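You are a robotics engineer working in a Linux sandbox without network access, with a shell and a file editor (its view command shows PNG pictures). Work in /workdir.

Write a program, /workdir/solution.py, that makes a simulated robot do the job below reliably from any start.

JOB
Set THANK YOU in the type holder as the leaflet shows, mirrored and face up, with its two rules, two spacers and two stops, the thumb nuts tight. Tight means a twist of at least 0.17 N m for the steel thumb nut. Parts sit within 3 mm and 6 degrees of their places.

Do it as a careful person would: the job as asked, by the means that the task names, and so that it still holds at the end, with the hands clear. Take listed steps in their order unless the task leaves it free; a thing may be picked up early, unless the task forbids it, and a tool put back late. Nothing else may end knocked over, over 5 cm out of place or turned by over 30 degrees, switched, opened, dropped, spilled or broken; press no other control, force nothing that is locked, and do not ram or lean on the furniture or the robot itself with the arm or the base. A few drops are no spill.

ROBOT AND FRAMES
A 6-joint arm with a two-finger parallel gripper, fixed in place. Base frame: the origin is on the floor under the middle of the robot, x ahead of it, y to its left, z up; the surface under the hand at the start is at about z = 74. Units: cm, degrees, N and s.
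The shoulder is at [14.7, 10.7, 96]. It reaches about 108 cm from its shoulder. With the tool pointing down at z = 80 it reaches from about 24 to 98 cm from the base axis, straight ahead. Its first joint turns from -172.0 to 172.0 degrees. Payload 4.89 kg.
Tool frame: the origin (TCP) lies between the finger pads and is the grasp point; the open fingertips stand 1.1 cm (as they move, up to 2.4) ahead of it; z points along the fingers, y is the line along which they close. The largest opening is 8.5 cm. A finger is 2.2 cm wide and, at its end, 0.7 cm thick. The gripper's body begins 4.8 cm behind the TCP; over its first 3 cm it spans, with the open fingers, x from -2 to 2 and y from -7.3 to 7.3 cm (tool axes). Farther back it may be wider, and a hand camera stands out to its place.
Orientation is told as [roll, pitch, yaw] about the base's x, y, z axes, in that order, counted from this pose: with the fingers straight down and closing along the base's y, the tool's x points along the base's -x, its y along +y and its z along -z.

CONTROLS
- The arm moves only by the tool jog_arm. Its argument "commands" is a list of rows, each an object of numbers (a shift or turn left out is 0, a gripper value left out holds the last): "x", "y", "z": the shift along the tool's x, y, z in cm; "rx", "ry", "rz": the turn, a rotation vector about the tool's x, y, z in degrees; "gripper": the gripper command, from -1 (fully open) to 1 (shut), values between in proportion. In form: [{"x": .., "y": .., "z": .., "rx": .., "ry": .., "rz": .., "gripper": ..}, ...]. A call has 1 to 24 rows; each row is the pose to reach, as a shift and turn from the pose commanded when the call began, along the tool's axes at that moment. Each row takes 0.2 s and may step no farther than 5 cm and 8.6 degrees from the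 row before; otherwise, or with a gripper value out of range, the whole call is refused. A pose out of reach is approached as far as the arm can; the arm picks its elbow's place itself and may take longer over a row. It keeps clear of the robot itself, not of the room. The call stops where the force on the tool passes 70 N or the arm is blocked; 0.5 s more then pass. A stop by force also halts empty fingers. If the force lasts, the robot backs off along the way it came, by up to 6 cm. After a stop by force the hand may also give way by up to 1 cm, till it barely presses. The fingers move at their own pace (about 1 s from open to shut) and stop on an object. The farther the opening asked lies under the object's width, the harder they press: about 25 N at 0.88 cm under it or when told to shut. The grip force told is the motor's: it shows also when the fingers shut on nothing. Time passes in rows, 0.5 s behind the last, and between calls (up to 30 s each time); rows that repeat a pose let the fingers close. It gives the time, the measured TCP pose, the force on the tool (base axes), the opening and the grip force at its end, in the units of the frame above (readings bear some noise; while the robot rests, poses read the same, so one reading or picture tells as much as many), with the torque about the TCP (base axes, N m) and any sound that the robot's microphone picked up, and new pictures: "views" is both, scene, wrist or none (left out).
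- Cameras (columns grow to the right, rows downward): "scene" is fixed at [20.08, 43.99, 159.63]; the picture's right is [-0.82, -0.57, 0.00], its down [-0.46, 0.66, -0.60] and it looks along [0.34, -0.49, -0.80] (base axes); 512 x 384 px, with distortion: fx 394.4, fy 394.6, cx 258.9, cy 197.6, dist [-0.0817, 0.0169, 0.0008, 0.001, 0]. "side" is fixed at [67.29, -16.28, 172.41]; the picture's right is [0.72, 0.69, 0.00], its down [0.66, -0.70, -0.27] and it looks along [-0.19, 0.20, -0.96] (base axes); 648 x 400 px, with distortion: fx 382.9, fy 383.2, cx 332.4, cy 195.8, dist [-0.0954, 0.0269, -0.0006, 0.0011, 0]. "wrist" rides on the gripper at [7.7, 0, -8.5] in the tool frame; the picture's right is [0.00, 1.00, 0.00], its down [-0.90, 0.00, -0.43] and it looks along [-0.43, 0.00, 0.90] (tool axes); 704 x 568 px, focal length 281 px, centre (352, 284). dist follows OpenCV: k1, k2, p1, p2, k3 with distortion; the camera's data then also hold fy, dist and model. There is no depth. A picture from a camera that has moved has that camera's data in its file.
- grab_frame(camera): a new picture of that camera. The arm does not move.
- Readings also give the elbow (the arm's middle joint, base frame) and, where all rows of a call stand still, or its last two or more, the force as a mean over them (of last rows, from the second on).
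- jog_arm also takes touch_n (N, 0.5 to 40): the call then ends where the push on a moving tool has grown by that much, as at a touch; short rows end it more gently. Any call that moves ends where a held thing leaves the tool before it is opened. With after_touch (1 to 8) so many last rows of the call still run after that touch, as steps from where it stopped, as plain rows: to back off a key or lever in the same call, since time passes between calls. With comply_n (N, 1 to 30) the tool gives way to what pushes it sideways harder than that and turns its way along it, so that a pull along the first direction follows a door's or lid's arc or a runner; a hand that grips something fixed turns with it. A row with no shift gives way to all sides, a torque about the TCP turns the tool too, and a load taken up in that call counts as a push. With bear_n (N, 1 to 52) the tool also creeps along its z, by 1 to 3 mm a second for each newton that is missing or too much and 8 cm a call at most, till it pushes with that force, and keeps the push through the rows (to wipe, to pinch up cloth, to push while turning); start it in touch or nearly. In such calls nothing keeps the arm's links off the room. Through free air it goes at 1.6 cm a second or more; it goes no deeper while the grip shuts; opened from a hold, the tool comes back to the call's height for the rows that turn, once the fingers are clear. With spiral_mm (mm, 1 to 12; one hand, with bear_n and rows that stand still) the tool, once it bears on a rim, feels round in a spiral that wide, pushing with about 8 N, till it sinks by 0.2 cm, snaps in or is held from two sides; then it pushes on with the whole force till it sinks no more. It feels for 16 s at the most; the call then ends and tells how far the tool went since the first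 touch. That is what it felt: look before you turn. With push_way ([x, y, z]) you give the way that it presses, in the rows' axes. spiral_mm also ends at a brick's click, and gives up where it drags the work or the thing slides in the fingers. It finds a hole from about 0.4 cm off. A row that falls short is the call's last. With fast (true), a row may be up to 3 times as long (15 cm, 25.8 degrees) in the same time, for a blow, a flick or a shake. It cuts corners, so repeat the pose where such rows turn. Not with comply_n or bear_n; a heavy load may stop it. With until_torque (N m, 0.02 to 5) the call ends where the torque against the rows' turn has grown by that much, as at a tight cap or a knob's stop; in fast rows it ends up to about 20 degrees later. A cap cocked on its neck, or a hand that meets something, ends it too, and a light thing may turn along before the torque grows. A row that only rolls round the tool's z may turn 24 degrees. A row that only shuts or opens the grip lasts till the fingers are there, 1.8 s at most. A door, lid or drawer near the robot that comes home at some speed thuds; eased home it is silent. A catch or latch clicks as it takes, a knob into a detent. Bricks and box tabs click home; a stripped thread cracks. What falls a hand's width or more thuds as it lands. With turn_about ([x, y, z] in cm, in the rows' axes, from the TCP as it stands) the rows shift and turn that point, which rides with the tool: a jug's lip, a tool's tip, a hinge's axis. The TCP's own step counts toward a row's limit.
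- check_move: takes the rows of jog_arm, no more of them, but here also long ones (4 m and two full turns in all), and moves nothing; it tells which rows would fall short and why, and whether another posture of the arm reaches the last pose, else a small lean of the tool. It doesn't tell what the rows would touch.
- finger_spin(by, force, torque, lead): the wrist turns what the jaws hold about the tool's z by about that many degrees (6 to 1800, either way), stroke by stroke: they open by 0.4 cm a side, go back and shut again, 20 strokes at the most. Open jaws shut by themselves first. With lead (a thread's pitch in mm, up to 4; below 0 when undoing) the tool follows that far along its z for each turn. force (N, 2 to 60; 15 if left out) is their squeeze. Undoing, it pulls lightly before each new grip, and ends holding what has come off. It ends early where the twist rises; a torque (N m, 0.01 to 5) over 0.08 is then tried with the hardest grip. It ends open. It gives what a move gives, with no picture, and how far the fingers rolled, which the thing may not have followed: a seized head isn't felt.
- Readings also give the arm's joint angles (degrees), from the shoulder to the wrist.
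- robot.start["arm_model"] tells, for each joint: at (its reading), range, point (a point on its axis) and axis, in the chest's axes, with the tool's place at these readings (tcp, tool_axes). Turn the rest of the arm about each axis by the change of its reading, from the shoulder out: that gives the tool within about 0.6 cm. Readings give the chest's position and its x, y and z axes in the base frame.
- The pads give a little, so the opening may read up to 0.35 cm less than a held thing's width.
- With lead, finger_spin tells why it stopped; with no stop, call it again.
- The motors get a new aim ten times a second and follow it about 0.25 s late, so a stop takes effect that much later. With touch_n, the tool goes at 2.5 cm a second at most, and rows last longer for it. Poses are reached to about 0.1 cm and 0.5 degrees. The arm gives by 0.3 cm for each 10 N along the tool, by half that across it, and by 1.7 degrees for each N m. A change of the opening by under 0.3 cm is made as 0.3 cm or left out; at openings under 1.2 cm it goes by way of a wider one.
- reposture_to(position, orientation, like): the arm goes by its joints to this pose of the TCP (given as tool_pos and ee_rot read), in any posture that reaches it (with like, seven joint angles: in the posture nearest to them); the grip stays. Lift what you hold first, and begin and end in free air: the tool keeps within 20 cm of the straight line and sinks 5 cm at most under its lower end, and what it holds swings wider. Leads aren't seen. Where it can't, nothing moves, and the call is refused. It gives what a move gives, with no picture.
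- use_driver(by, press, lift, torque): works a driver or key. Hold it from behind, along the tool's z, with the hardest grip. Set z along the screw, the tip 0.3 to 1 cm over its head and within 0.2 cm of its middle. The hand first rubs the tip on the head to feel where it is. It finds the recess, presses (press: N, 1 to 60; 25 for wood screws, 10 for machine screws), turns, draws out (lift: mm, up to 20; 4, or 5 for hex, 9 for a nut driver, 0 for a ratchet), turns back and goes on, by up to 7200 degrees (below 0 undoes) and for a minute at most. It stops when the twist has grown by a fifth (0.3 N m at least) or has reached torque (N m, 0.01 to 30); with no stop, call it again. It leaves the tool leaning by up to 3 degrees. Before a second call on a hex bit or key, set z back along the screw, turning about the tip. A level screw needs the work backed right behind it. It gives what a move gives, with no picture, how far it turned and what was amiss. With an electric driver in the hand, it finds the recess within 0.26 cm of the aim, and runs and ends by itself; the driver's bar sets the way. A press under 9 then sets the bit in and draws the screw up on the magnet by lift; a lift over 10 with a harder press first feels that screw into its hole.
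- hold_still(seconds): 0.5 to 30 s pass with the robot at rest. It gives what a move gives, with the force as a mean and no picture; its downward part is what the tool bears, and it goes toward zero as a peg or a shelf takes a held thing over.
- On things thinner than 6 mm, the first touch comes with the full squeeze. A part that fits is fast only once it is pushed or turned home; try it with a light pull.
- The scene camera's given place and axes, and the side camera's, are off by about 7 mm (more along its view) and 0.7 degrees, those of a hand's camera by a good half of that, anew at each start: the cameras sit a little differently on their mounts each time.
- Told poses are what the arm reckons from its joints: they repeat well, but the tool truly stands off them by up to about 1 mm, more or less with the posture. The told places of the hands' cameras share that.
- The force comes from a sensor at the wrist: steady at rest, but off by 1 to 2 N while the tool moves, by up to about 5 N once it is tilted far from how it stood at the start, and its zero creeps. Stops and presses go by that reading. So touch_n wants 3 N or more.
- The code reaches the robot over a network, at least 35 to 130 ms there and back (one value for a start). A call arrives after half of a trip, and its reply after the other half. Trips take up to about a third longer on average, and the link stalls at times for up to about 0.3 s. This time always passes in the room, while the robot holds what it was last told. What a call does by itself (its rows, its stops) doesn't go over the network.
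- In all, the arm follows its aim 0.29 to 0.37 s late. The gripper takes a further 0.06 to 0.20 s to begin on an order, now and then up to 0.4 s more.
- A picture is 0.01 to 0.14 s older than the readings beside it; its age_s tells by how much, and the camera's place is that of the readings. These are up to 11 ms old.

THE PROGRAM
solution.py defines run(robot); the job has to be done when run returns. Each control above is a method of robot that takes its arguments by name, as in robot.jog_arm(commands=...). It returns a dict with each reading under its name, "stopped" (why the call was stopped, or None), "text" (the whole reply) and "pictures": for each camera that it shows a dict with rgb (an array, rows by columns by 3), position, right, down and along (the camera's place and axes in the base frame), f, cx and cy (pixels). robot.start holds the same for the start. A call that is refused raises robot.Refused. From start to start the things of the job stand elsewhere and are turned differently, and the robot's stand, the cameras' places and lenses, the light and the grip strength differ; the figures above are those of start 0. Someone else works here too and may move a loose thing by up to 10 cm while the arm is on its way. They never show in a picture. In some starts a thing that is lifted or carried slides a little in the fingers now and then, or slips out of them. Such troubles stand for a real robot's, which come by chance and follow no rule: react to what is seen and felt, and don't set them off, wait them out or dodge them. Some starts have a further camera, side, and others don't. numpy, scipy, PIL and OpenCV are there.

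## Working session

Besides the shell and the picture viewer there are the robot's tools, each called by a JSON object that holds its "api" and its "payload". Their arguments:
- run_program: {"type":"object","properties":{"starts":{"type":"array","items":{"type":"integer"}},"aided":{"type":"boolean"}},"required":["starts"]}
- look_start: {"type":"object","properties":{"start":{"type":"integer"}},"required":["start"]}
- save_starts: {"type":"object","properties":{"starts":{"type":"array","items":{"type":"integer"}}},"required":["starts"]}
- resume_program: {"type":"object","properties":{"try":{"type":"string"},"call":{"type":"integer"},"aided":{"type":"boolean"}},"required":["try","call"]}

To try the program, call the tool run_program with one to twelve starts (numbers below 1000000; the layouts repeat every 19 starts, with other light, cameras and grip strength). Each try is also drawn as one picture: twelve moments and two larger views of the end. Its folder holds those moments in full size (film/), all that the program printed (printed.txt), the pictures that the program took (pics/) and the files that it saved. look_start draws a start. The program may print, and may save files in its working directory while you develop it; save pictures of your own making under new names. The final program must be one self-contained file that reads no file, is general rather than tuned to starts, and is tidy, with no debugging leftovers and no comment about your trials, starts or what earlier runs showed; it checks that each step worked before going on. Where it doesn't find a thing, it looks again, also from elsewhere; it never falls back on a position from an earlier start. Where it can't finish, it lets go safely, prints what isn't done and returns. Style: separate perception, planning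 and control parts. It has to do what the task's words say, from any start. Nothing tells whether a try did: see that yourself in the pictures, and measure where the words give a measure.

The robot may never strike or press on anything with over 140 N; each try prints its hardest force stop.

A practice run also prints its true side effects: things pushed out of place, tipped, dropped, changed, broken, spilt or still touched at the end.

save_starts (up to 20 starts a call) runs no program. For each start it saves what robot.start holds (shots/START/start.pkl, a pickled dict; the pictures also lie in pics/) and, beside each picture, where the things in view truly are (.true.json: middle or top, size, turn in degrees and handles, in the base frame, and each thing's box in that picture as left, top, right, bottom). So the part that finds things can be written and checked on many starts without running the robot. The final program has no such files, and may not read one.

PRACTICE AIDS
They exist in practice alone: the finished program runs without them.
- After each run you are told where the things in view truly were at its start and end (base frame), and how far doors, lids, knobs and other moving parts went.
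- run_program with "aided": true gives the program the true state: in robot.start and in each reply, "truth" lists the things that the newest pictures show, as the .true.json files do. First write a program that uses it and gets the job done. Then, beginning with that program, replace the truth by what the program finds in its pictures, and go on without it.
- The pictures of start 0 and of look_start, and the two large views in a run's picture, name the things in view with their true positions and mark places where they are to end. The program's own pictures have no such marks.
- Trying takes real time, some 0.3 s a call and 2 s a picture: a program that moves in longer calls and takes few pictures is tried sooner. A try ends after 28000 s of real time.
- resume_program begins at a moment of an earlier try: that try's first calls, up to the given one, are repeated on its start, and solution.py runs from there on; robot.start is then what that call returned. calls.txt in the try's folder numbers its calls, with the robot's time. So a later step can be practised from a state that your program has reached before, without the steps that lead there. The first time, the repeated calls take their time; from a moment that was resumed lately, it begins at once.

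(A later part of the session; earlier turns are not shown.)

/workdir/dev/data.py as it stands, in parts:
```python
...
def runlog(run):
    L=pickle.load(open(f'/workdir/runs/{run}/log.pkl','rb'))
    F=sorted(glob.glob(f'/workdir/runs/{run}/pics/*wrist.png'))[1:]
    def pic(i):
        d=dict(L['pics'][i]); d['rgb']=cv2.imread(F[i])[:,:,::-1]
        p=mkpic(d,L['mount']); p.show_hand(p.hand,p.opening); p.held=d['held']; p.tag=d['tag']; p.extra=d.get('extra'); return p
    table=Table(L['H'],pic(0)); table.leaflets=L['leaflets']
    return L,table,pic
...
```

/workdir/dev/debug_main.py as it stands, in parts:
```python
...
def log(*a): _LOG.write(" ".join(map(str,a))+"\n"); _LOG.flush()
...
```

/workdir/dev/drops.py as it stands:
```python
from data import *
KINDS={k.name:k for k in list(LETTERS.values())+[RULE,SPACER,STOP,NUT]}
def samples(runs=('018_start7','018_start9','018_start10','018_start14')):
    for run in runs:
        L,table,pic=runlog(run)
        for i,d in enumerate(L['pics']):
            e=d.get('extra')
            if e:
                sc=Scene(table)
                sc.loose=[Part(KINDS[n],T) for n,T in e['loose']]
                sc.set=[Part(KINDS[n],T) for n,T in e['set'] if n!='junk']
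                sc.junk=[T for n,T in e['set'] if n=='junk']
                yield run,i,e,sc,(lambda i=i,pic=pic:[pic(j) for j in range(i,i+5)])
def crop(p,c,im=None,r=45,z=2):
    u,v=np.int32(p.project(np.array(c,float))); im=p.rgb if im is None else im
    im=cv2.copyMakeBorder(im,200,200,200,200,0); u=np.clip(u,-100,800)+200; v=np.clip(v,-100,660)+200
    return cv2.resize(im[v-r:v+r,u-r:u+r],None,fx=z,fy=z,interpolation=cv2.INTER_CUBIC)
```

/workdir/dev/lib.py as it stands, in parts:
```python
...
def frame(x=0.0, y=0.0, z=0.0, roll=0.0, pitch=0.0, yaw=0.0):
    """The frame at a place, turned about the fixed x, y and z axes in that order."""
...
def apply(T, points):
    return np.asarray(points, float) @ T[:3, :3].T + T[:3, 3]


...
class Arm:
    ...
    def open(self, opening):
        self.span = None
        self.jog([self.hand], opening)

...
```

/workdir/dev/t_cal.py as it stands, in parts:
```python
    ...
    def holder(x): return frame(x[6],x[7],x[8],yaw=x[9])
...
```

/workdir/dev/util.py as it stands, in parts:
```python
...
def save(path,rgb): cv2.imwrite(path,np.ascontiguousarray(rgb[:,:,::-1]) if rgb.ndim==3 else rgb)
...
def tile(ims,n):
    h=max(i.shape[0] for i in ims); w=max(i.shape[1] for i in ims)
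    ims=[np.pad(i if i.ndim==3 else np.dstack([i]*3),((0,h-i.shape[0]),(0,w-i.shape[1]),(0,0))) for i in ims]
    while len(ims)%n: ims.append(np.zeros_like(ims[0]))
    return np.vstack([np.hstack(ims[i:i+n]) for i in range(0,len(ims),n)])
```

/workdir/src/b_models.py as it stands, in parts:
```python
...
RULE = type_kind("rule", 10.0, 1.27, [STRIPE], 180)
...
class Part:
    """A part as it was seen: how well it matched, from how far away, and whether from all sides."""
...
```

{"api": "run_program", "payload": {"starts": [1,2,3,6]}}

```text
start 1: the program ran to its end; ended at 1447 s after 558 calls; force stops 0; side effects: none; picture: runs/019_start1/film.png
truly, at the start (base frame, cm): brass letter t middle [72.9, -4.8, 75.2], turned 114.0 degrees; brass letter h middle [51.3, 20.7, 75.2], turned 123.0 degrees; brass letter a middle [44.9, 34.3, 75.2], turned -62.0 degrees; brass letter n middle [72.9, 19.0, 75.2], turned -101.0 degrees; brass letter k middle [71.7, 12.0, 75.2], turned 117.0 degrees; blank spacer middle [70.0, -19.6, 75.0], turned 20.0 degrees; brass letter y middle [56.9, 27.3, 75.2], turned -91.0 degrees; brass letter o middle [46.6, -4.8, 75.2], turned 116.0 degrees; brass letter u middle [43.8, 21.1, 75.2], turned 147.0 degrees; blank spacer middle [84.7, -28.0, 75.0], turned 122.0 degrees; brass rule middle [39.5, -17.9, 75.2], turned 104.0 degrees; line stop middle [50.0, -17.9, 75.0], turned 26.0 degrees; brass rule middle [44.6, 4.6, 75.2], turned -120.0 degrees; line stop middle [62.1, -20.7, 75.0], turned 62.0 degrees; steel thumb nut middle [70.5, -36.0, 74.6], turned -150.0 degrees; steel thumb nut middle [47.5, -11.5, 74.6], turned -103.0 degrees
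truly, at the end (base frame, cm): brass letter t middle [64.3, -5.7, 75.8], turned -90.0 degrees; brass letter h middle [64.3, -3.8, 75.8], turned 90.0 degrees; brass letter a middle [64.3, -1.7, 75.8], turned -90.0 degrees; brass letter n middle [64.3, 0.5, 75.8], turned -90.0 degrees; brass letter k middle [64.3, 2.5, 75.8], turned -89.0 degrees; blank spacer middle [59.7, -5.6, 75.6], turned 90.0 degrees; brass letter y middle [59.7, -3.6, 75.8], turned -90.0 degrees; brass letter o middle [59.7, -1.5, 75.8], turned 90.0 degrees; brass letter u middle [59.7, 0.6, 75.8], turned -90.0 degrees; blank spacer middle [59.7, 2.5, 75.6], turned 90.0 degrees; brass rule middle [52.2, -2.3, 74.6], turned 90.0 degrees; line stop middle [59.7, 6.5, 75.6], turned -90.0 degrees; brass rule middle [68.2, -1.5, 75.8], turned -90.0 degrees; line stop middle [64.3, 6.6, 75.6], turned -90.0 degrees; steel thumb nut middle [59.7, 8.3, 76.1], turned 132.0 degrees; steel thumb nut middle [64.3, 8.3, 76.1], turned -96.0 degrees
K on the first line's side: forced drop
U on the second line's side: forced drop
stop on the first line's side: forced drop
stop on the second line's side: forced drop
nut on the first line's side: forced drop
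rule on the first line's side: forced drop
rule on the second line's side: forced drop
rule on the second line's side: there is no way to grasp the rule
rule on the second line's side: there is no way to grasp the rule
rule on the second line's side: there is no way to grasp the rule
rule on the second line's side: there is no way to grasp the rule
rule on the second line's side: there is no way to grasp the rule
rule on the second line's side: there is no way to grasp the rule
rule on the second line's side: there is no way to grasp the rule
rule on the second line's side: there is no way to grasp the rule
rule on the second line's side: there is no way to grasp the rule
Stopped: the rule on the second line's side could not be set
Not done: rule on the second line's side

start 2: the program ran to its end; ended at 1823 s after 762 calls; force stops 0; side effects: none; picture: runs/019_start2/film.png
truly, at the start (base frame, cm): brass letter t middle [86.7, 2.2, 75.2], turned 103.0 degrees; brass letter h middle [84.5, -5.6, 75.2], turned 2.0 degrees; brass letter a middle [80.8, 7.3, 75.2], turned -129.0 degrees; brass letter n middle [92.3, 3.3, 75.2], turned 67.0 degrees; brass letter k middle [69.7, 9.8, 75.2], turned 135.0 degrees; blank spacer middle [69.1, -44.7, 75.0], turned 150.0 degrees; brass letter y middle [59.5, -8.1, 75.2], turned 142.0 degrees; brass letter o middle [76.0, 12.8, 75.2], turned 87.0 degrees; brass letter u middle [78.0, -3.6, 75.2], turned -118.0 degrees; blank spacer middle [79.9, -35.7, 75.0], turned 102.0 degrees; brass rule middle [59.5, -20.0, 75.2], turned -15.0 degrees; line stop middle [64.6, -36.4, 75.0], turned -100.0 degrees; brass rule middle [77.6, -51.0, 75.2], turned -128.0 degrees; line stop middle [60.5,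 -26.0, 75.0], turned 32.0 degrees; steel thumb nut middle [73.0, -63.2, 74.6], turned -37.0 degrees; steel thumb nut middle [70.7, -39.4, 74.6], turned -14.0 degrees
truly, at the end (base frame, cm): brass letter t middle [79.3, -30.7, 75.8], turned -90.0 degrees; brass letter h middle [79.3, -28.7, 75.8], turned 90.0 degrees; brass letter a middle [79.3, -26.6, 75.8], turned -90.0 degrees; brass letter n middle [79.3, -24.5, 75.8], turned 90.0 degrees; brass letter k middle [79.3, -22.4, 75.8], turned -90.0 degrees; blank spacer middle [74.7, -22.5, 75.7], turned 90.0 degrees; brass letter y middle [74.7, -28.6, 75.8], turned -90.0 degrees; brass letter o middle [74.7, -26.5, 75.8], turned 90.0 degrees; brass letter u middle [74.7, -24.4, 75.8], turned -90.0 degrees; blank spacer middle [74.7, -30.6, 75.6], turned 108.0 degrees; brass rule middle [83.3, -26.5, 75.8], turned -90.0 degrees; line stop middle [74.7, -18.5, 75.6], turned -90.0 degrees; brass rule middle [70.8, -26.5, 75.8], turned -90.0 degrees; line stop middle [79.3, -18.5, 75.6], turned -90.0 degrees; steel thumb nut middle [74.7, -16.7, 76.1], turned -4.0 degrees; steel thumb nut middle [79.3, -16.6, 76.1], turned 65.0 degrees
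A on the first line's side: forced drop
K on the first line's side: forced drop
spacer on the second line's side: forced drop
U on the second line's side: forced drop
stop on the second line's side: forced drop
nut on the first line's side: forced drop
nut on the first line's side: the fingers missed the nut
rule on the first line's side: forced drop
rule on the first line's side: the fingers touched something beside the rule
rule on the first line's side: the fingers touched something beside the rule
rule on the first line's side: the fingers touched something beside the rule
rule on the first line's side: the fingers touched something beside the rule
rule on the first line's side: the fingers touched something beside the rule
rule on the first line's side: the fingers touched something beside the rule
THANK YOU is set.

start 3: the program ran to its end; ended at 1957 s after 877 calls; force stops 0; side effects: none; picture: runs/019_start3/film.png
truly, at the start (base frame, cm): brass letter t middle [50.1, 19.2, 75.2], turned -108.0 degrees; brass letter h middle [56.0, 29.4, 75.2], turned -14.0 degrees; brass letter a middle [44.1, 39.8, 75.2], turned 79.0 degrees; brass letter n middle [52.6, -3.8, 75.2], turned -27.0 degrees; brass letter k middle [55.3, 22.4, 75.2], turned 166.0 degrees; blank spacer middle [65.3, -20.8, 75.0], turned 88.0 degrees; brass letter y middle [38.3, 8.3, 75.2], turned -119.0 degrees; brass letter o middle [64.9, 32.2, 75.2], turned 114.0 degrees; brass letter u middle [48.9, 4.9, 75.2], turned -13.0 degrees; blank spacer middle [42.5, 0.4, 75.0], turned 97.0 degrees; brass rule middle [74.5, -26.5, 75.2], turned 148.0 degrees; line stop middle [45.4, 12.2, 75.0], turned -147.0 degrees; brass rule middle [57.8, -8.9, 75.2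], turned 11.0 degrees; line stop middle [63.8, -29.4, 75.0], turned -81.0 degrees; steel thumb nut middle [69.2, -15.1, 74.6], turned -149.0 degrees; steel thumb nut middle [71.6, -7.2, 74.6], turned -74.0 degrees
truly, at the end (base frame, cm): brass letter t middle [64.3, -0.7, 75.8], turned -90.0 degrees; brass letter h middle [64.3, 1.2, 75.8], turned -90.0 degrees; brass letter a middle [64.3, 3.3, 75.8], turned -90.0 degrees; brass letter n middle [64.3, 5.5, 75.8], turned 90.0 degrees; brass letter k middle [64.3, 7.5, 75.8], turned -90.0 degrees; blank spacer middle [59.7, 7.5, 75.6], turned 89.0 degrees; brass letter y middle [59.7, 1.4, 75.8], turned -90.0 degrees; brass letter o middle [59.7, 3.5, 75.8], turned 90.0 degrees; brass letter u middle [59.7, 5.6, 75.8], turned -91.0 degrees; blank spacer middle [59.7, -0.6, 75.6], turned 90.0 degrees; brass rule middle [55.7, 3.5, 75.8], turned -90.0 degrees; line stop middle [64.3, 11.5, 75.6], turned -90.0 degrees; brass rule middle [68.3, 3.5, 75.8], turned -90.0 degrees; line stop middle [59.7, 11.5, 75.6], turned -90.0 degrees; steel thumb nut middle [59.7, 13.3, 76.1], turned 27.0 degrees; steel thumb nut middle [64.3, 13.3, 76.1], turned 105.0 degrees
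H on the first line's side: the part slipped out of the fingers
A on the first line's side: forced drop
A on the first line's side: the part slipped out of the fingers
N on the first line's side: forced drop
K on the first line's side: forced drop
U on the second line's side: forced drop
stop on the first line's side: forced drop
stop on the second line's side: forced drop
nut on the first line's side: forced drop
nut on the first line's side: the part slipped out of the fingers
nut on the second line's side: forced drop
rule on the second line's side: forced drop
rule on the second line's side: the rule is not seen in its place
rule on the second line's side: the fingers touched something beside the rule
rule on the second line's side: the fingers touched something beside the rule
rule on the second line's side: the fingers touched something beside the rule
rule on the second line's side: the fingers touched something beside the rule
rule on the second line's side: the fingers touched something beside the rule
THANK YOU is set.

start 6: the program ran to its end; ended at 1660 s after 721 calls; force stops 0; side effects: none; picture: runs/019_start6/film.png
truly, at the start (base frame, cm): brass letter t middle [71.4, 14.4, 75.2], turned 65.0 degrees; brass letter h middle [79.2, 15.6, 75.2], turned 58.0 degrees; brass letter a middle [57.7, 1.7, 75.2], turned -166.0 degrees; brass letter n middle [53.3, -1.0, 75.2], turned -4.0 degrees; brass letter k middle [80.0, 6.5, 75.2], turned -40.0 degrees; blank spacer middle [69.7, -36.7, 75.0], turned 150.0 degrees; brass letter y middle [63.7, 29.1, 75.2], turned -64.0 degrees; brass letter o middle [77.2, -21.3, 75.2], turned -138.0 degrees; brass letter u middle [86.8, 20.7, 75.2], turned -62.0 degrees; blank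 spacer middle [70.0, -23.2, 75.0], turned -41.0 degrees; brass rule middle [57.4, -17.3, 75.2], turned 90.0 degrees; line stop middle [87.8, -34.1, 75.0], turned 4.0 degrees; brass rule middle [71.7, -47.5, 75.2], turned 159.0 degrees; line stop middle [75.1, -30.8, 75.0], turned -114.0 degrees; steel thumb nut middle [86.2, -49.7, 74.6], turned 136.0 degrees; steel thumb nut middle [69.1, -29.1, 74.6], turned -51.0 degrees
truly, at the end (base frame, cm): brass letter t middle [74.3, -15.7, 75.8], turned -90.0 degrees; brass letter h middle [74.3, -13.8, 75.8], turned 90.0 degrees; brass letter a middle [74.3, -11.7, 75.8], turned -90.0 degrees; brass letter n middle [74.3, -9.5, 75.8], turned -90.0 degrees; brass letter k middle [74.3, -7.5, 75.8], turned -90.0 degrees; blank spacer middle [69.7, -7.6, 75.6], turned 90.0 degrees; brass letter y middle [69.7, -13.6, 75.8], turned -90.0 degrees; brass letter o middle [69.7, -11.5, 75.8], turned -90.0 degrees; brass letter u middle [69.7, -9.5, 75.8], turned -90.0 degrees; blank spacer middle [69.7, -15.6, 75.6], turned -90.0 degrees; brass rule middle [78.3, -11.6, 75.8], turned 90.0 degrees; line stop middle [69.7, -3.6, 75.6], turned -90.0 degrees; brass rule middle [65.8, -11.5, 75.8], turned 90.0 degrees; line stop middle [74.3, -3.5, 75.6], turned -90.0 degrees; steel thumb nut middle [69.7, -1.7, 76.1], turned 175.0 degrees; steel thumb nut middle [74.3, -1.7, 76.1], turned -119.0 degrees
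K on the first line's side: forced drop
K on the first line's side: the part slipped out of the fingers
K on the first line's side: the fingers missed the K
Y on the second line's side: forced drop
U on the second line's side: forced drop
stop on the first line's side: forced drop
stop on the second line's side: the stop is no longer where it was
stop on the second line's side: forced drop
nut on the first line's side: forced drop
nut on the first line's side: the part slipped out of the fingers
rule on the first line's side: forced drop
THANK YOU is set.
```

```bash
cd /workdir; for s in 1 2 3; do echo "== $s"; awk '/STEP rule/{f=1} f' runs/019_start$s/log.txt | grep -v -E "look|measure_holder| aim " | cut -c1-210 | sed 's/  */ /g' | awk '/FORCED/{f=1} f' | head -24; done
```

```text
== 1
FORCED DROP rule P[-10.858 -7.47 6.341 6.7 20.7 -18.321]
PRINT rule on the first line's side: forced drop
 locate rule at [-13.643 -11.843] q0.83 mid [-13.464 -13.21 0.676] up [ 0.002 1. -0.007] world [48.804 6.839 74.665]
 search rule q0.83 insp True [-13.464 -13.21 0.676]
 plan_grasp rule q0.83 r15 [ 49.174 5.729 74.673 90.413 -0.138 -161.587] -> hand [ 49.5 7.1 76.8 0.4 -20.1 -161.7] c24.0 span 2.34 final False open 4.0
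 feel [ 0.01 -0.02 -3.47] 6 -> False H[-13.695 -12.464 2.831 0.6 -20.1 -71.821] F[1.1, 1.0, -0.6]
 grip True 2.34 2.31 42.5
 feel [ 0. 0. -5.75] 4 -> True P[ -12.197 -17.171 5.052 132.947 89.593 -119.025] F[2.6, 2.4, 0.6]
 put_down H[ -14.587 -16.784 14.831 0.9 69.7 -161.121]
 locate rule at [-12.06 -15.8 ] q0.87 mid [-12.519 -16.008 5.057] up [-1. -0. 0.003] world [46.007 5.893 79.047]
 search rule q0.87 insp True [-12.519 -16.008 5.057]
 plan_grasp rule q0.87 r15 [44.896 5.526 79.044 -2.563 89.852 15.737] -> hand [ 47.6 6.4 80.4 0. -49.9 -161.7] c0.9 span 1.27 final False open 3.0
 feel [ 0. -0. -6.96] 6 -> False H[-13.086 -14.445 6.501 -0.2 -50.3 -71.621] F[1.8, 0.5, -1.4]
 grip True 1.27 1.29 42.7
 feel [ 0. 0. -5.75] 4 -> True P[-12.533 -15.825 0.048 -0.231 0.3 153.286] F[-1.0, 1.7, -2.5]
 put_down H[-11.196 -16.505 11.871 0.1 40. -26.321]
 search rule q0.96 insp False [-12.599 -15.753 1.17 ]
 plan_grasp rule q0.96 r23 [46.262 5.973 73.989 0. -0. 63.208] -> hand [46.3 6. 77.6 0. -0. 63.2] c0.0 span 1.27 final True open 3.0
 plan_grasp rule q0.93 r23 [46.217 5.986 73.989 0. -0. 63.263] -> hand [46.2 6. 77.6 0. -0. 63.3] c0.0 span 1.27 final True open 3.0
 feel [-0. -0. -3.45] 6 -> False H[-12.636 -15.765 3.591 -0.3 0.4 153.479] F[-0.2, 1.3, 0.3]
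 grip True 1.27 1.29 42.6
 measure_held q0.97 [-0.014 0.012 0.058 0.001 0.069 -0.026]
 feel [ 0. 0. -0.84] 3.5 -> False P[-6.155 6.283 1.532 -0.201 4.569 -0.147] F[-0.2, 0.0, -1.7]
 feel [-0. -2.1 0. ] 3.5 -> True P[-5.085 6.257 1.522 -0.301 4.569 -0.148] F[0.4, 1.4, -2.9]
== 2
FORCED DROP rule P[ -4.991 4.752 6.141 3.9 -18.5 5.706]
PRINT rule on the first line's side: forced drop
 locate rule at [-6.363 5.785] q0.77 mid [-6.141 5.618 2.343] up [-0.005 1. 0.025] world [ 82.704 -25.372 76.389]
 search rule q0.77 insp True [-6.141 5.618 2.343]
 plan_grasp rule q0.77 r15 [ 81.547 -25.198 76.359 88.547 0.261 81.426] -> hand [ 83.3 -21.1 77.9 -2.9 60.2 78.9] c21.6 span 2.34 final False open 3.1
 feel [ 0.09 -0.01 -3.5 ] 6 -> True H[-10.362 6.271 4.285 -3.2 60.4 168.406] F[-2.3, -0.4, -1.7]
PRINT rule on the first line's side: the fingers touched something beside the rule
 locate rule at [-6.423 5.751] q0.73 mid [-6.144 5.634 2.335] up [-0.006 0.999 0.048] world [ 82.72 -25.369 76.38 ]
 search rule q0.73 insp True [-6.144 5.634 2.335]
 plan_grasp rule q0.73 r15 [ 81.564 -25.195 76.324 87.271 0.332 81.408] -> hand [ 83.2 -21.6 78.3 3.6 -40.3 -100.9] c23.7 span 2.34 final False open 3.1
 feel [ 0.16 -0.02 -3.48] 6 -> True H[ -9.992 6.091 4.645 3.4 -40.4 -10.594] F[-1.6, 0.4, -0.1]
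PRINT rule on the first line's side: the fingers touched something beside the rule
 locate rule at [-6.388 5.708] q0.87 mid [-6.146 5.631 2.339] up [-0.002 0.999 0.038] world [ 82.716 -25.367 76.384]
 search rule q0.87 insp True [-6.146 5.631 2.339]
 plan_grasp rule q0.87 r15 [ 81.56 -25.193 76.34 87.829 0.115 81.457] -> hand [ 83.3 -21.1 77.9 -4.4 60. 77.7] c21.6 span 2.34 final False open 3.1
 feel [ 0.13 -0.02 -3.49] 6 -> True H[-10.412 6.232 4.325 -4.1 60.2 167.606] F[-2.1, -0.4, -1.0]
PRINT rule on the first line's side: the fingers touched something beside the rule
 locate rule at [-6.464 5.806] q0.82 mid [-6.145 5.64 2.291] up [ 0.001 -1. 0.028] world [ 82.726 -25.369 76.337]
 search rule q0.82 insp True [-6.145 5.64 2.291]
 plan_grasp rule q0.82 r15 [ 81.569 -25.193 76.304 -88.372 -0.054 -98.621] -> hand [ 83.2 -21.6 78.3 2.1 -40. -100. ] c23.7 span 2.34 final False open 3.1
 feel [ 0.1 -0.01 -3.45] 6 -> True H[ -9.932 6.231 4.565 2. -39.9 -10.194] F[-1.8, 0.0, -1.1]
PRINT rule on the first line's side: the fingers touched something beside the rule
 locate rule at [-6.468 5.817] q0.86 mid [-6.118 5.63 2.33 ] up [ 0.002 -0.999 0.039] world [ 82.716 -25.395 76.375]
 search rule q0.86 insp True [-6.118 5.63 2.33 ]
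== 3
FORCED DROP rule P[ 15.111 9.281 6.143 -3.8 -15.8 41.074]
PRINT rule on the second line's side: forced drop
 locate rule at [19.661 4.576] q0.90 mid [19.818 4.29 0.703] up [0.002 1. 0.025] world [ 66.253 -21.341 74.618]
 search rule q0.90 insp True [19.818 4.29 0.703]
 plan_grasp rule q0.90 r15 [ 65.481 -22.22 74.588 88.553 -0.114 138.697] -> hand [ 67.9 -22.8 76.3 2.9 60.1 -38.8] c22.3 span 2.34 final False open 4.0
 feel [ 0.06 0.07 -3.47] 6 -> False H[21.281 5.914 2.355 3.4 60.2 51.474] F[-0.1, 1.3, -0.4]
 grip True 2.34 2.32 25.0
 feel [ 0. 0. -5.79] 4 -> True P[ 12.376 3.239 4.93 90. 89.8 -128.526] F[-0.2, -1.1, -0.9]
 put_down H[ 10.483 2.618 16.125 0. -29.8 51.474]
 locate rule at [12.211 4.694] q0.73 mid [11.527 4.007 5.038] up [ 1. -0.004 -0.001] world [ 65.952 -13.05 78.952]
 search rule q0.73 insp True [11.527 4.007 5.038]
 plan_grasp rule q0.73 r15 [ 65.195 -13.943 78.953 -100.216 -89.793 -30.086] -> hand [ 66.9 -11.9 80.7 -0.3 -40. -130.1] c1.4 span 1.27 final False open 3.0
 feel [-0.02 0.02 -7.03] 6 -> False H[ 10.439 4.958 6.735 0. -39.7 -40.626] F[-0.4, -0.3, -0.3]
 grip True 1.27 1.28 25.7
 feel [ 0. 0. -5.74] 4 -> True P[ 11.484 4.008 0.041 0. 0.3 -40.626] F[0.8, -0.4, 2.0]
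 put_down H[ 12.724 2.823 11.675 0.1 49.7 -40.526]
 search rule q0.95 insp False [11.426 4.024 1.17 ]
 plan_grasp rule q0.95 r23 [ 65.969 -12.949 73.915 0. -0. 49.787] -> hand [ 66. -12.9 77.5 0. -0. 49.8] c0.0 span 1.27 final True open 3.0
 plan_grasp rule q0.94 r24 [ 65.954 -12.926 73.915 0. -0. 49.882] -> hand [ 66. -12.9 77.5 0. -0. 49.9] c0.0 span 1.27 final True open 3.0
 feel [-0. -0. -3.46] 6 -> False H[ 11.436 4.025 3.605 -0.1 0.1 140.074] F[-0.5, -0.2, 1.2]
 grip True 1.27 1.28 25.6
 measure_held q0.94 [-0.008 0.018 -0.031 0.001 0.093 0.012]
 feel [ 0. 0. -0.8] 3.5 -> False P[-6.205 -6.24 1.53 -0.198 4.693 -0.214] F[0.2, 0.3, -1.2]
 feel [ 0.01 -2.1 0. ] 3.5 -> True P[-5.025 -6.273 1.59 -0.198 4.693 -0.114] F[0.3, 0.5, -1.7]
```

View /workdir/runs/019_start2/film.png

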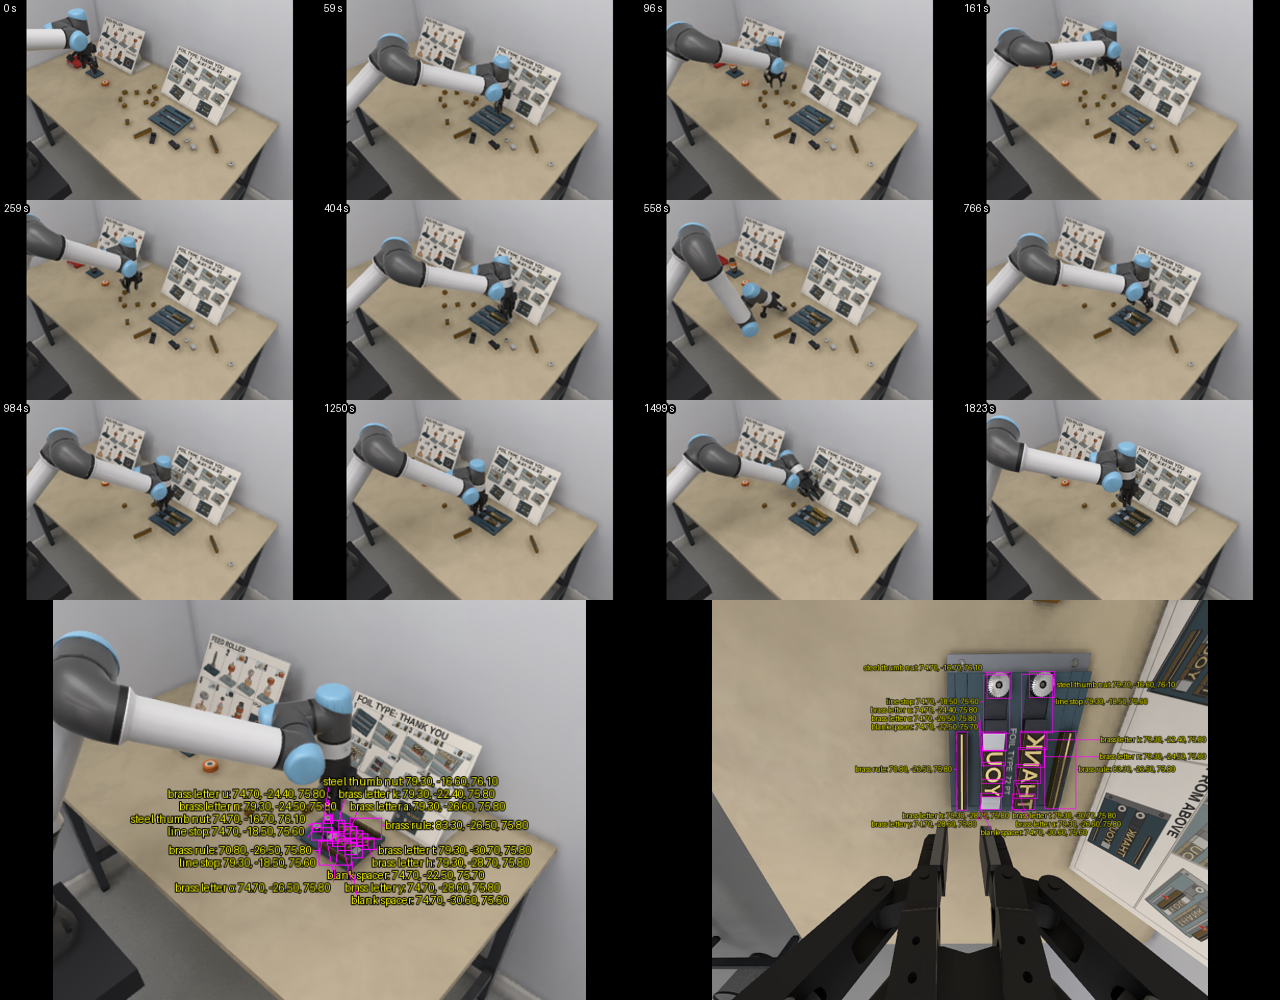

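```bash
cd /workdir; for s in 1 3; do echo "== $s"; awk '/STEP rule on the second/{f=1} f' runs/019_start$s/log.txt | grep -v -E "look|measure_holder| aim |search" | cut -c1-210 | sed 's/  */ /g' | awk '/FORCED/{f=1} f' | tail -n +$([ $s = 1 ] && echo 1 || echo 19) | head -$([ $s = 1 ] && echo 6 || echo 36); done; echo == 2; grep -E "grip|touched|plan_grasp rule|feel" runs/019_start2/log.txt | awk '/touched/{n++} n>=5' | cut -c1-210 | sed 's/  */ /g' | head -9
```

```text
== 1
FORCED DROP rule P[ -4.879 -5.425 6.194 13.2 -12.7 -0.321]
PRINT rule on the second line's side: forced drop
 locate rule at [-4.445 -9.316] q0.90 mid [-4.347 -9.798 0.66 ] up [-0.001 -1. -0.006] world [52.22 -2.277 74.65 ]
PRINT rule on the second line's side: there is no way to grasp the rule
 locate rule at [-4.47 -9.404] q0.89 mid [-4.352 -9.789 0.676] up [-0.001 -1. -0.007] world [52.229 -2.272 74.666]
PRINT rule on the second line's side: there is no way to grasp the rule
== 3
 measure_held q0.94 [-0.008 0.018 -0.031 0.001 0.093 0.012]
 feel [ 0. 0. -0.8] 3.5 -> False P[-6.205 -6.24 1.53 -0.198 4.693 -0.214] F[0.2, 0.3, -1.2]
 feel [ 0.01 -2.1 0. ] 3.5 -> True P[-5.025 -6.273 1.59 -0.198 4.693 -0.114] F[0.3, 0.5, -1.7]
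 feel [ 0. 0. -0.64] 3.5 -> True P[-5.048 -6.197 0.629 0.201 0.193 -0.214] F[-0.4, 0.0, -1.4]
 tip_in True P[-5.048 -6.197 0.629 0.201 0.193 -0.214]
 seen_in_place False (array([ 0.084, 0.078, -0. , 0. , 0. , -0.118]), 0.44)
PRINT rule on the second line's side: the rule is not seen in its place
 locate rule at [-5.039 -6.193] q0.79 mid [-5.129 -6.3 1.611] up [ 0. 0.088 -0.996] world [55.608 3.582 75.526]
 plan_grasp rule q0.79 r15 [ 55.711 3.583 76.691 174.979 -0.015 -89.835] -> hand [ 55.9 4.6 78.4 -5.3 -19.9 -88. ] c25.1 span 1.27 final False open 3.0
 feel [-0.3 -0. -3.45] 6 -> True H[ -6.196 -6.006 4.805 -5.6 -20. 1.974] F[-0.7, -0.4, 0.3]
PRINT rule on the second line's side: the fingers touched something beside the rule
 locate rule at [-5.021 -6.238] q0.77 mid [-5.089 -6.304 1.616] up [-0.003 0.096 -0.995] world [55.604 3.542 75.53 ]
 plan_grasp rule q0.77 r15 [ 55.716 3.54 76.695 174.511 0.149 -89.861] -> hand [ 55.9 4.7 78.2 -6.3 -29.7 -86.7] c23.8 span 1.27 final False open 3.0
 feel [-0.34 -0. -3.53] 6 -> True H[ -6.286 -6.006 4.795 -6.3 -29.7 3.174] F[-0.1, 0.2, 0.8]
PRINT rule on the second line's side: the fingers touched something beside the rule
 locate rule at [-5.075 -6.235] q0.75 mid [-5.087 -6.292 1.646] up [-0.001 0.101 -0.995] world [55.617 3.541 75.56 ]
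 plan_grasp rule q0.75 r15 [ 55.735 3.54 76.724 174.177 0.051 -89.864] -> hand [ 55.9 4.7 78.3 -6.7 -29.8 -86.5] c23.8 span 1.27 final False open 3.0
 feel [-0.36 -0. -3.53] 6 -> True H[ -6.166 -6.056 4.645 -6.9 -29.6 3.374] F[-1.7, 0.1, 0.5]
PRINT rule on the second line's side: the fingers touched something beside the rule
 locate rule at [-5.082 -6.22 ] q0.77 mid [-5.076 -6.298 1.608] up [ 0.003 -0.083 -0.997] world [55.611 3.53 75.523]
 plan_grasp rule q0.77 r15 [ 55.707 3.526 76.689 -175.253 -0.188 90.083] -> hand [ 55.8 4.7 78.2 -5.5 -29.7 -87.2] c23.8 span 1.27 final False open 3.0
 feel [-0.29 -0. -3.5 ] 6 -> True H[ -6.166 -6.146 4.545 -5.9 -29.7 2.874] F[-0.8, -0.4, -0.1]
PRINT rule on the second line's side: the fingers touched something beside the rule
 locate rule at [-5.055 -6.23 ] q0.78 mid [-5.087 -6.308 1.616] up [-0.001 0.089 -0.996] world [55.6 3.541 75.531]
 plan_grasp rule q0.78 r15 [ 55.704 3.54 76.696 174.887 0.075 -89.851] -> hand [ 55.9 4.6 78.4 -5.4 -19.8 -88. ] c25.1 span 1.27 final False open 3.0
 feel [-0.31 -0. -3.46] 6 -> True H[ -6.165 -5.926 4.785 -5.2 -20. 1.774] F[-0.9, 0.1, 0.6]
PRINT rule on the second line's side: the fingers touched something beside the rule
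 locate rule at [-5.156 -6.19 ] q0.80 mid [-5.114 -6.306 1.629] up [ 0. 0.103 -0.995] world [55.602 3.568 75.544]
 plan_grasp rule q0.80 r15 [ 55.723 3.568 76.707 174.076 -0.017 -89.894] -> hand [ 55.9 4.6 78.4 -6.3 -19.9 -87.7] c25.1 span 1.27 final False open 3.0
 feel [-0.36 -0. -3.43] 6 -> False H[ -6.146 -6.006 4.635 -6.3 -19.8 2.074] F[-2.8, -0.4, 3.5]
 grip True 1.27 1.28 25.8
 feel [ 0. 0. -5.81] 4 -> True P[ -7.405 -15.873 5.145 -89.953 89.966 92.227] F[-0.1, 1.3, 0.2]
 put_down H[ -5.667 -15.807 15.195 0.1 70. 2.274]
 locate rule at [ -9.212 -15.6 ] q0.88 mid [ -8.403 -15.908 5.085] up [-1. -0.002 0.003] world [45.993 6.836 78.999]
 plan_grasp rule q0.88 r15 [ 45.953 8.005 78.996 -42.522 89.801 -130.555] -> hand [ 46.1 4.7 80.8 -0.2 49.9 -88.2] c0.9 span 1.27 final False open 3.0
 feel [-0.02 -0. -7.02] 6 -> False H[ -6.277 -15.856 6.805 -0.2 49.7 1.574] F[0.1, 0.4, 0.7]
== 2
PRINT rule on the first line's side: the fingers touched something beside the rule
 plan_grasp rule q0.83 r15 [ 81.55 -25.198 76.327 -87.809 -0.047 -98.589] -> hand [ 83.3 -21.2 78.2 2.9 -40. -100.4] c23.7 span 2.34 final False open 3.1
 feel [ 0.13 -0.02 -3.38] 6 -> True H[-10.272 6.201 4.615 3. -40. -10.794] F[-0.8, -0.2, -1.0]
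PRINT rule on the first line's side: the fingers touched something beside the rule
 plan_grasp rule q0.74 r15 [ 81.561 -25.194 76.292 87.656 0.233 81.395] -> hand [ 83.2 -21.6 78.3 3.1 -40.2 -100.6] c23.7 span 2.34 final False open 3.1
 feel [ 0.14 -0.02 -3.4 ] 6 -> False H[ -9.972 6.171 4.635 3.1 -40.4 -10.894] F[-1.7, 0.1, 4.7]
 grip True 2.34 2.31 33.0
 feel [ 0. 0. -5.8] 4 -> True P[ -8.823 -17.293 4.742 -133.781 -89.722 32.816] F[1.3, 0.2, -4.9]
 plan_grasp rule q0.81 r15 [ 59.662 -25.115 74.704 -88.556 0.119 -98.761] -> hand [ 60.4 -27.6 76.7 2.3 50.1 -97. ] c22.9 span 2.34 final False open 4.0
```

```bash
cd /workdir; grep -n -B2 -A9 "seen_in_place False" runs/019_start3/log.txt | grep look; grep -h seen_in_place runs/019_start*/log.txt | sed 's/.*array(\[//; s/  */ /g' | awk -F'[],)]' '{printf "%.2f/%.2f/%s ",$1,$2,$9} NR%16==0{print ""}'; echo; dev/r <<'E'
from drops import *
L,table,pic=runlog('019_start3')
import re
lines=open('/workdir/runs/019_start3/log.txt').read().split('seen_in_place False')[0]
n=int(re.findall(r'look #(\d+)',lines)[-1]); c=apply(table.holder,(-5.08,-6.27,2))
part=Part(RULE,table.holder@frame(-5.05,-6.27,0.6))
ims=[crop(pic(i),c,r=150,z=1.5) for i in range(n,n+6)]
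save('/workdir/pics/t.png',tile(ims,3))
E
```

```text
552-  look #158 t=1662
556-  look #159 t=1667
557-  look #160 t=1669
558-  look #161 t=1672
559-  look #162 t=1675
560-  look #163 t=1678
-0.00/0.01/ 1.0 -0.04/0.01/ 0.89 -0.03/0.04/ 0.89 -0.03/0.03/ 0.89 -0.03/0.02/ 0.89 0.02/0.03/ 0.87 -0.01/0.02/ 0.87 -0.02/0.02/ 0.85 -0.03/0.03/ 0.92 -0.07/-0.01/ 0.91 -0.06/0.04/ 0.84 0.02/0.04/ 0.81 -0.03/0.00/ 1.0 -0.03/-0.00/ 0.78 -0.01/0.04/ 0.89 0.01/-0.02/ 0.84 
-0.01/0.02/ 0.8 -0.02/0.03/ 0.87 -0.03/0.05/ 0.87 0.03/0.01/ 0.8 0.03/0.04/ 0.91 0.01/0.05/ 0.85 -0.01/0.04/ 0.83 -0.02/-0.01/ 0.93 0.01/0.01/ 0.81 0.04/0.03/ 0.74 -0.02/0.01/ 0.95 -0.02/-0.03/ 1.0 0.07/0.01/ 0.69 0.07/0.04/ 0.6 -0.03/0.02/ 0.74 -0.04/0.06/ 0.83 
-0.05/0.03/ 0.67 -0.04/0.07/ 0.89 -0.08/0.02/ 0.73 0.02/0.01/ 0.83 -0.01/0.06/ 0.72 -0.01/0.01/ 0.8 -0.03/0.03/ 0.88 -0.01/0.04/ 0.79 -0.05/0.05/ 0.88 -0.02/0.04/ 0.65 -0.01/0.00/ 0.95 0.05/0.06/ 0.59 0.08/0.08/ 0.44 0.16/0.02/ 0.61 0.03/-0.01/ 0.96 0.01/0.01/ 0.98 
-0.01/0.03/ 0.86 -0.08/0.02/ 0.95 -0.01/0.00/ 0.94 0.00/0.01/ 1.0 0.01/0.00/ 0.94 -0.04/0.04/ 0.87 -0.05/0.03/ 0.98 -0.05/-0.00/ 1.0 -0.04/0.01/ 0.81 0.04/0.03/ 0.73 -0.03/0.02/ 0.97 0.05/0.00/ 0.75 0.14/0.01/ 0.63 
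```

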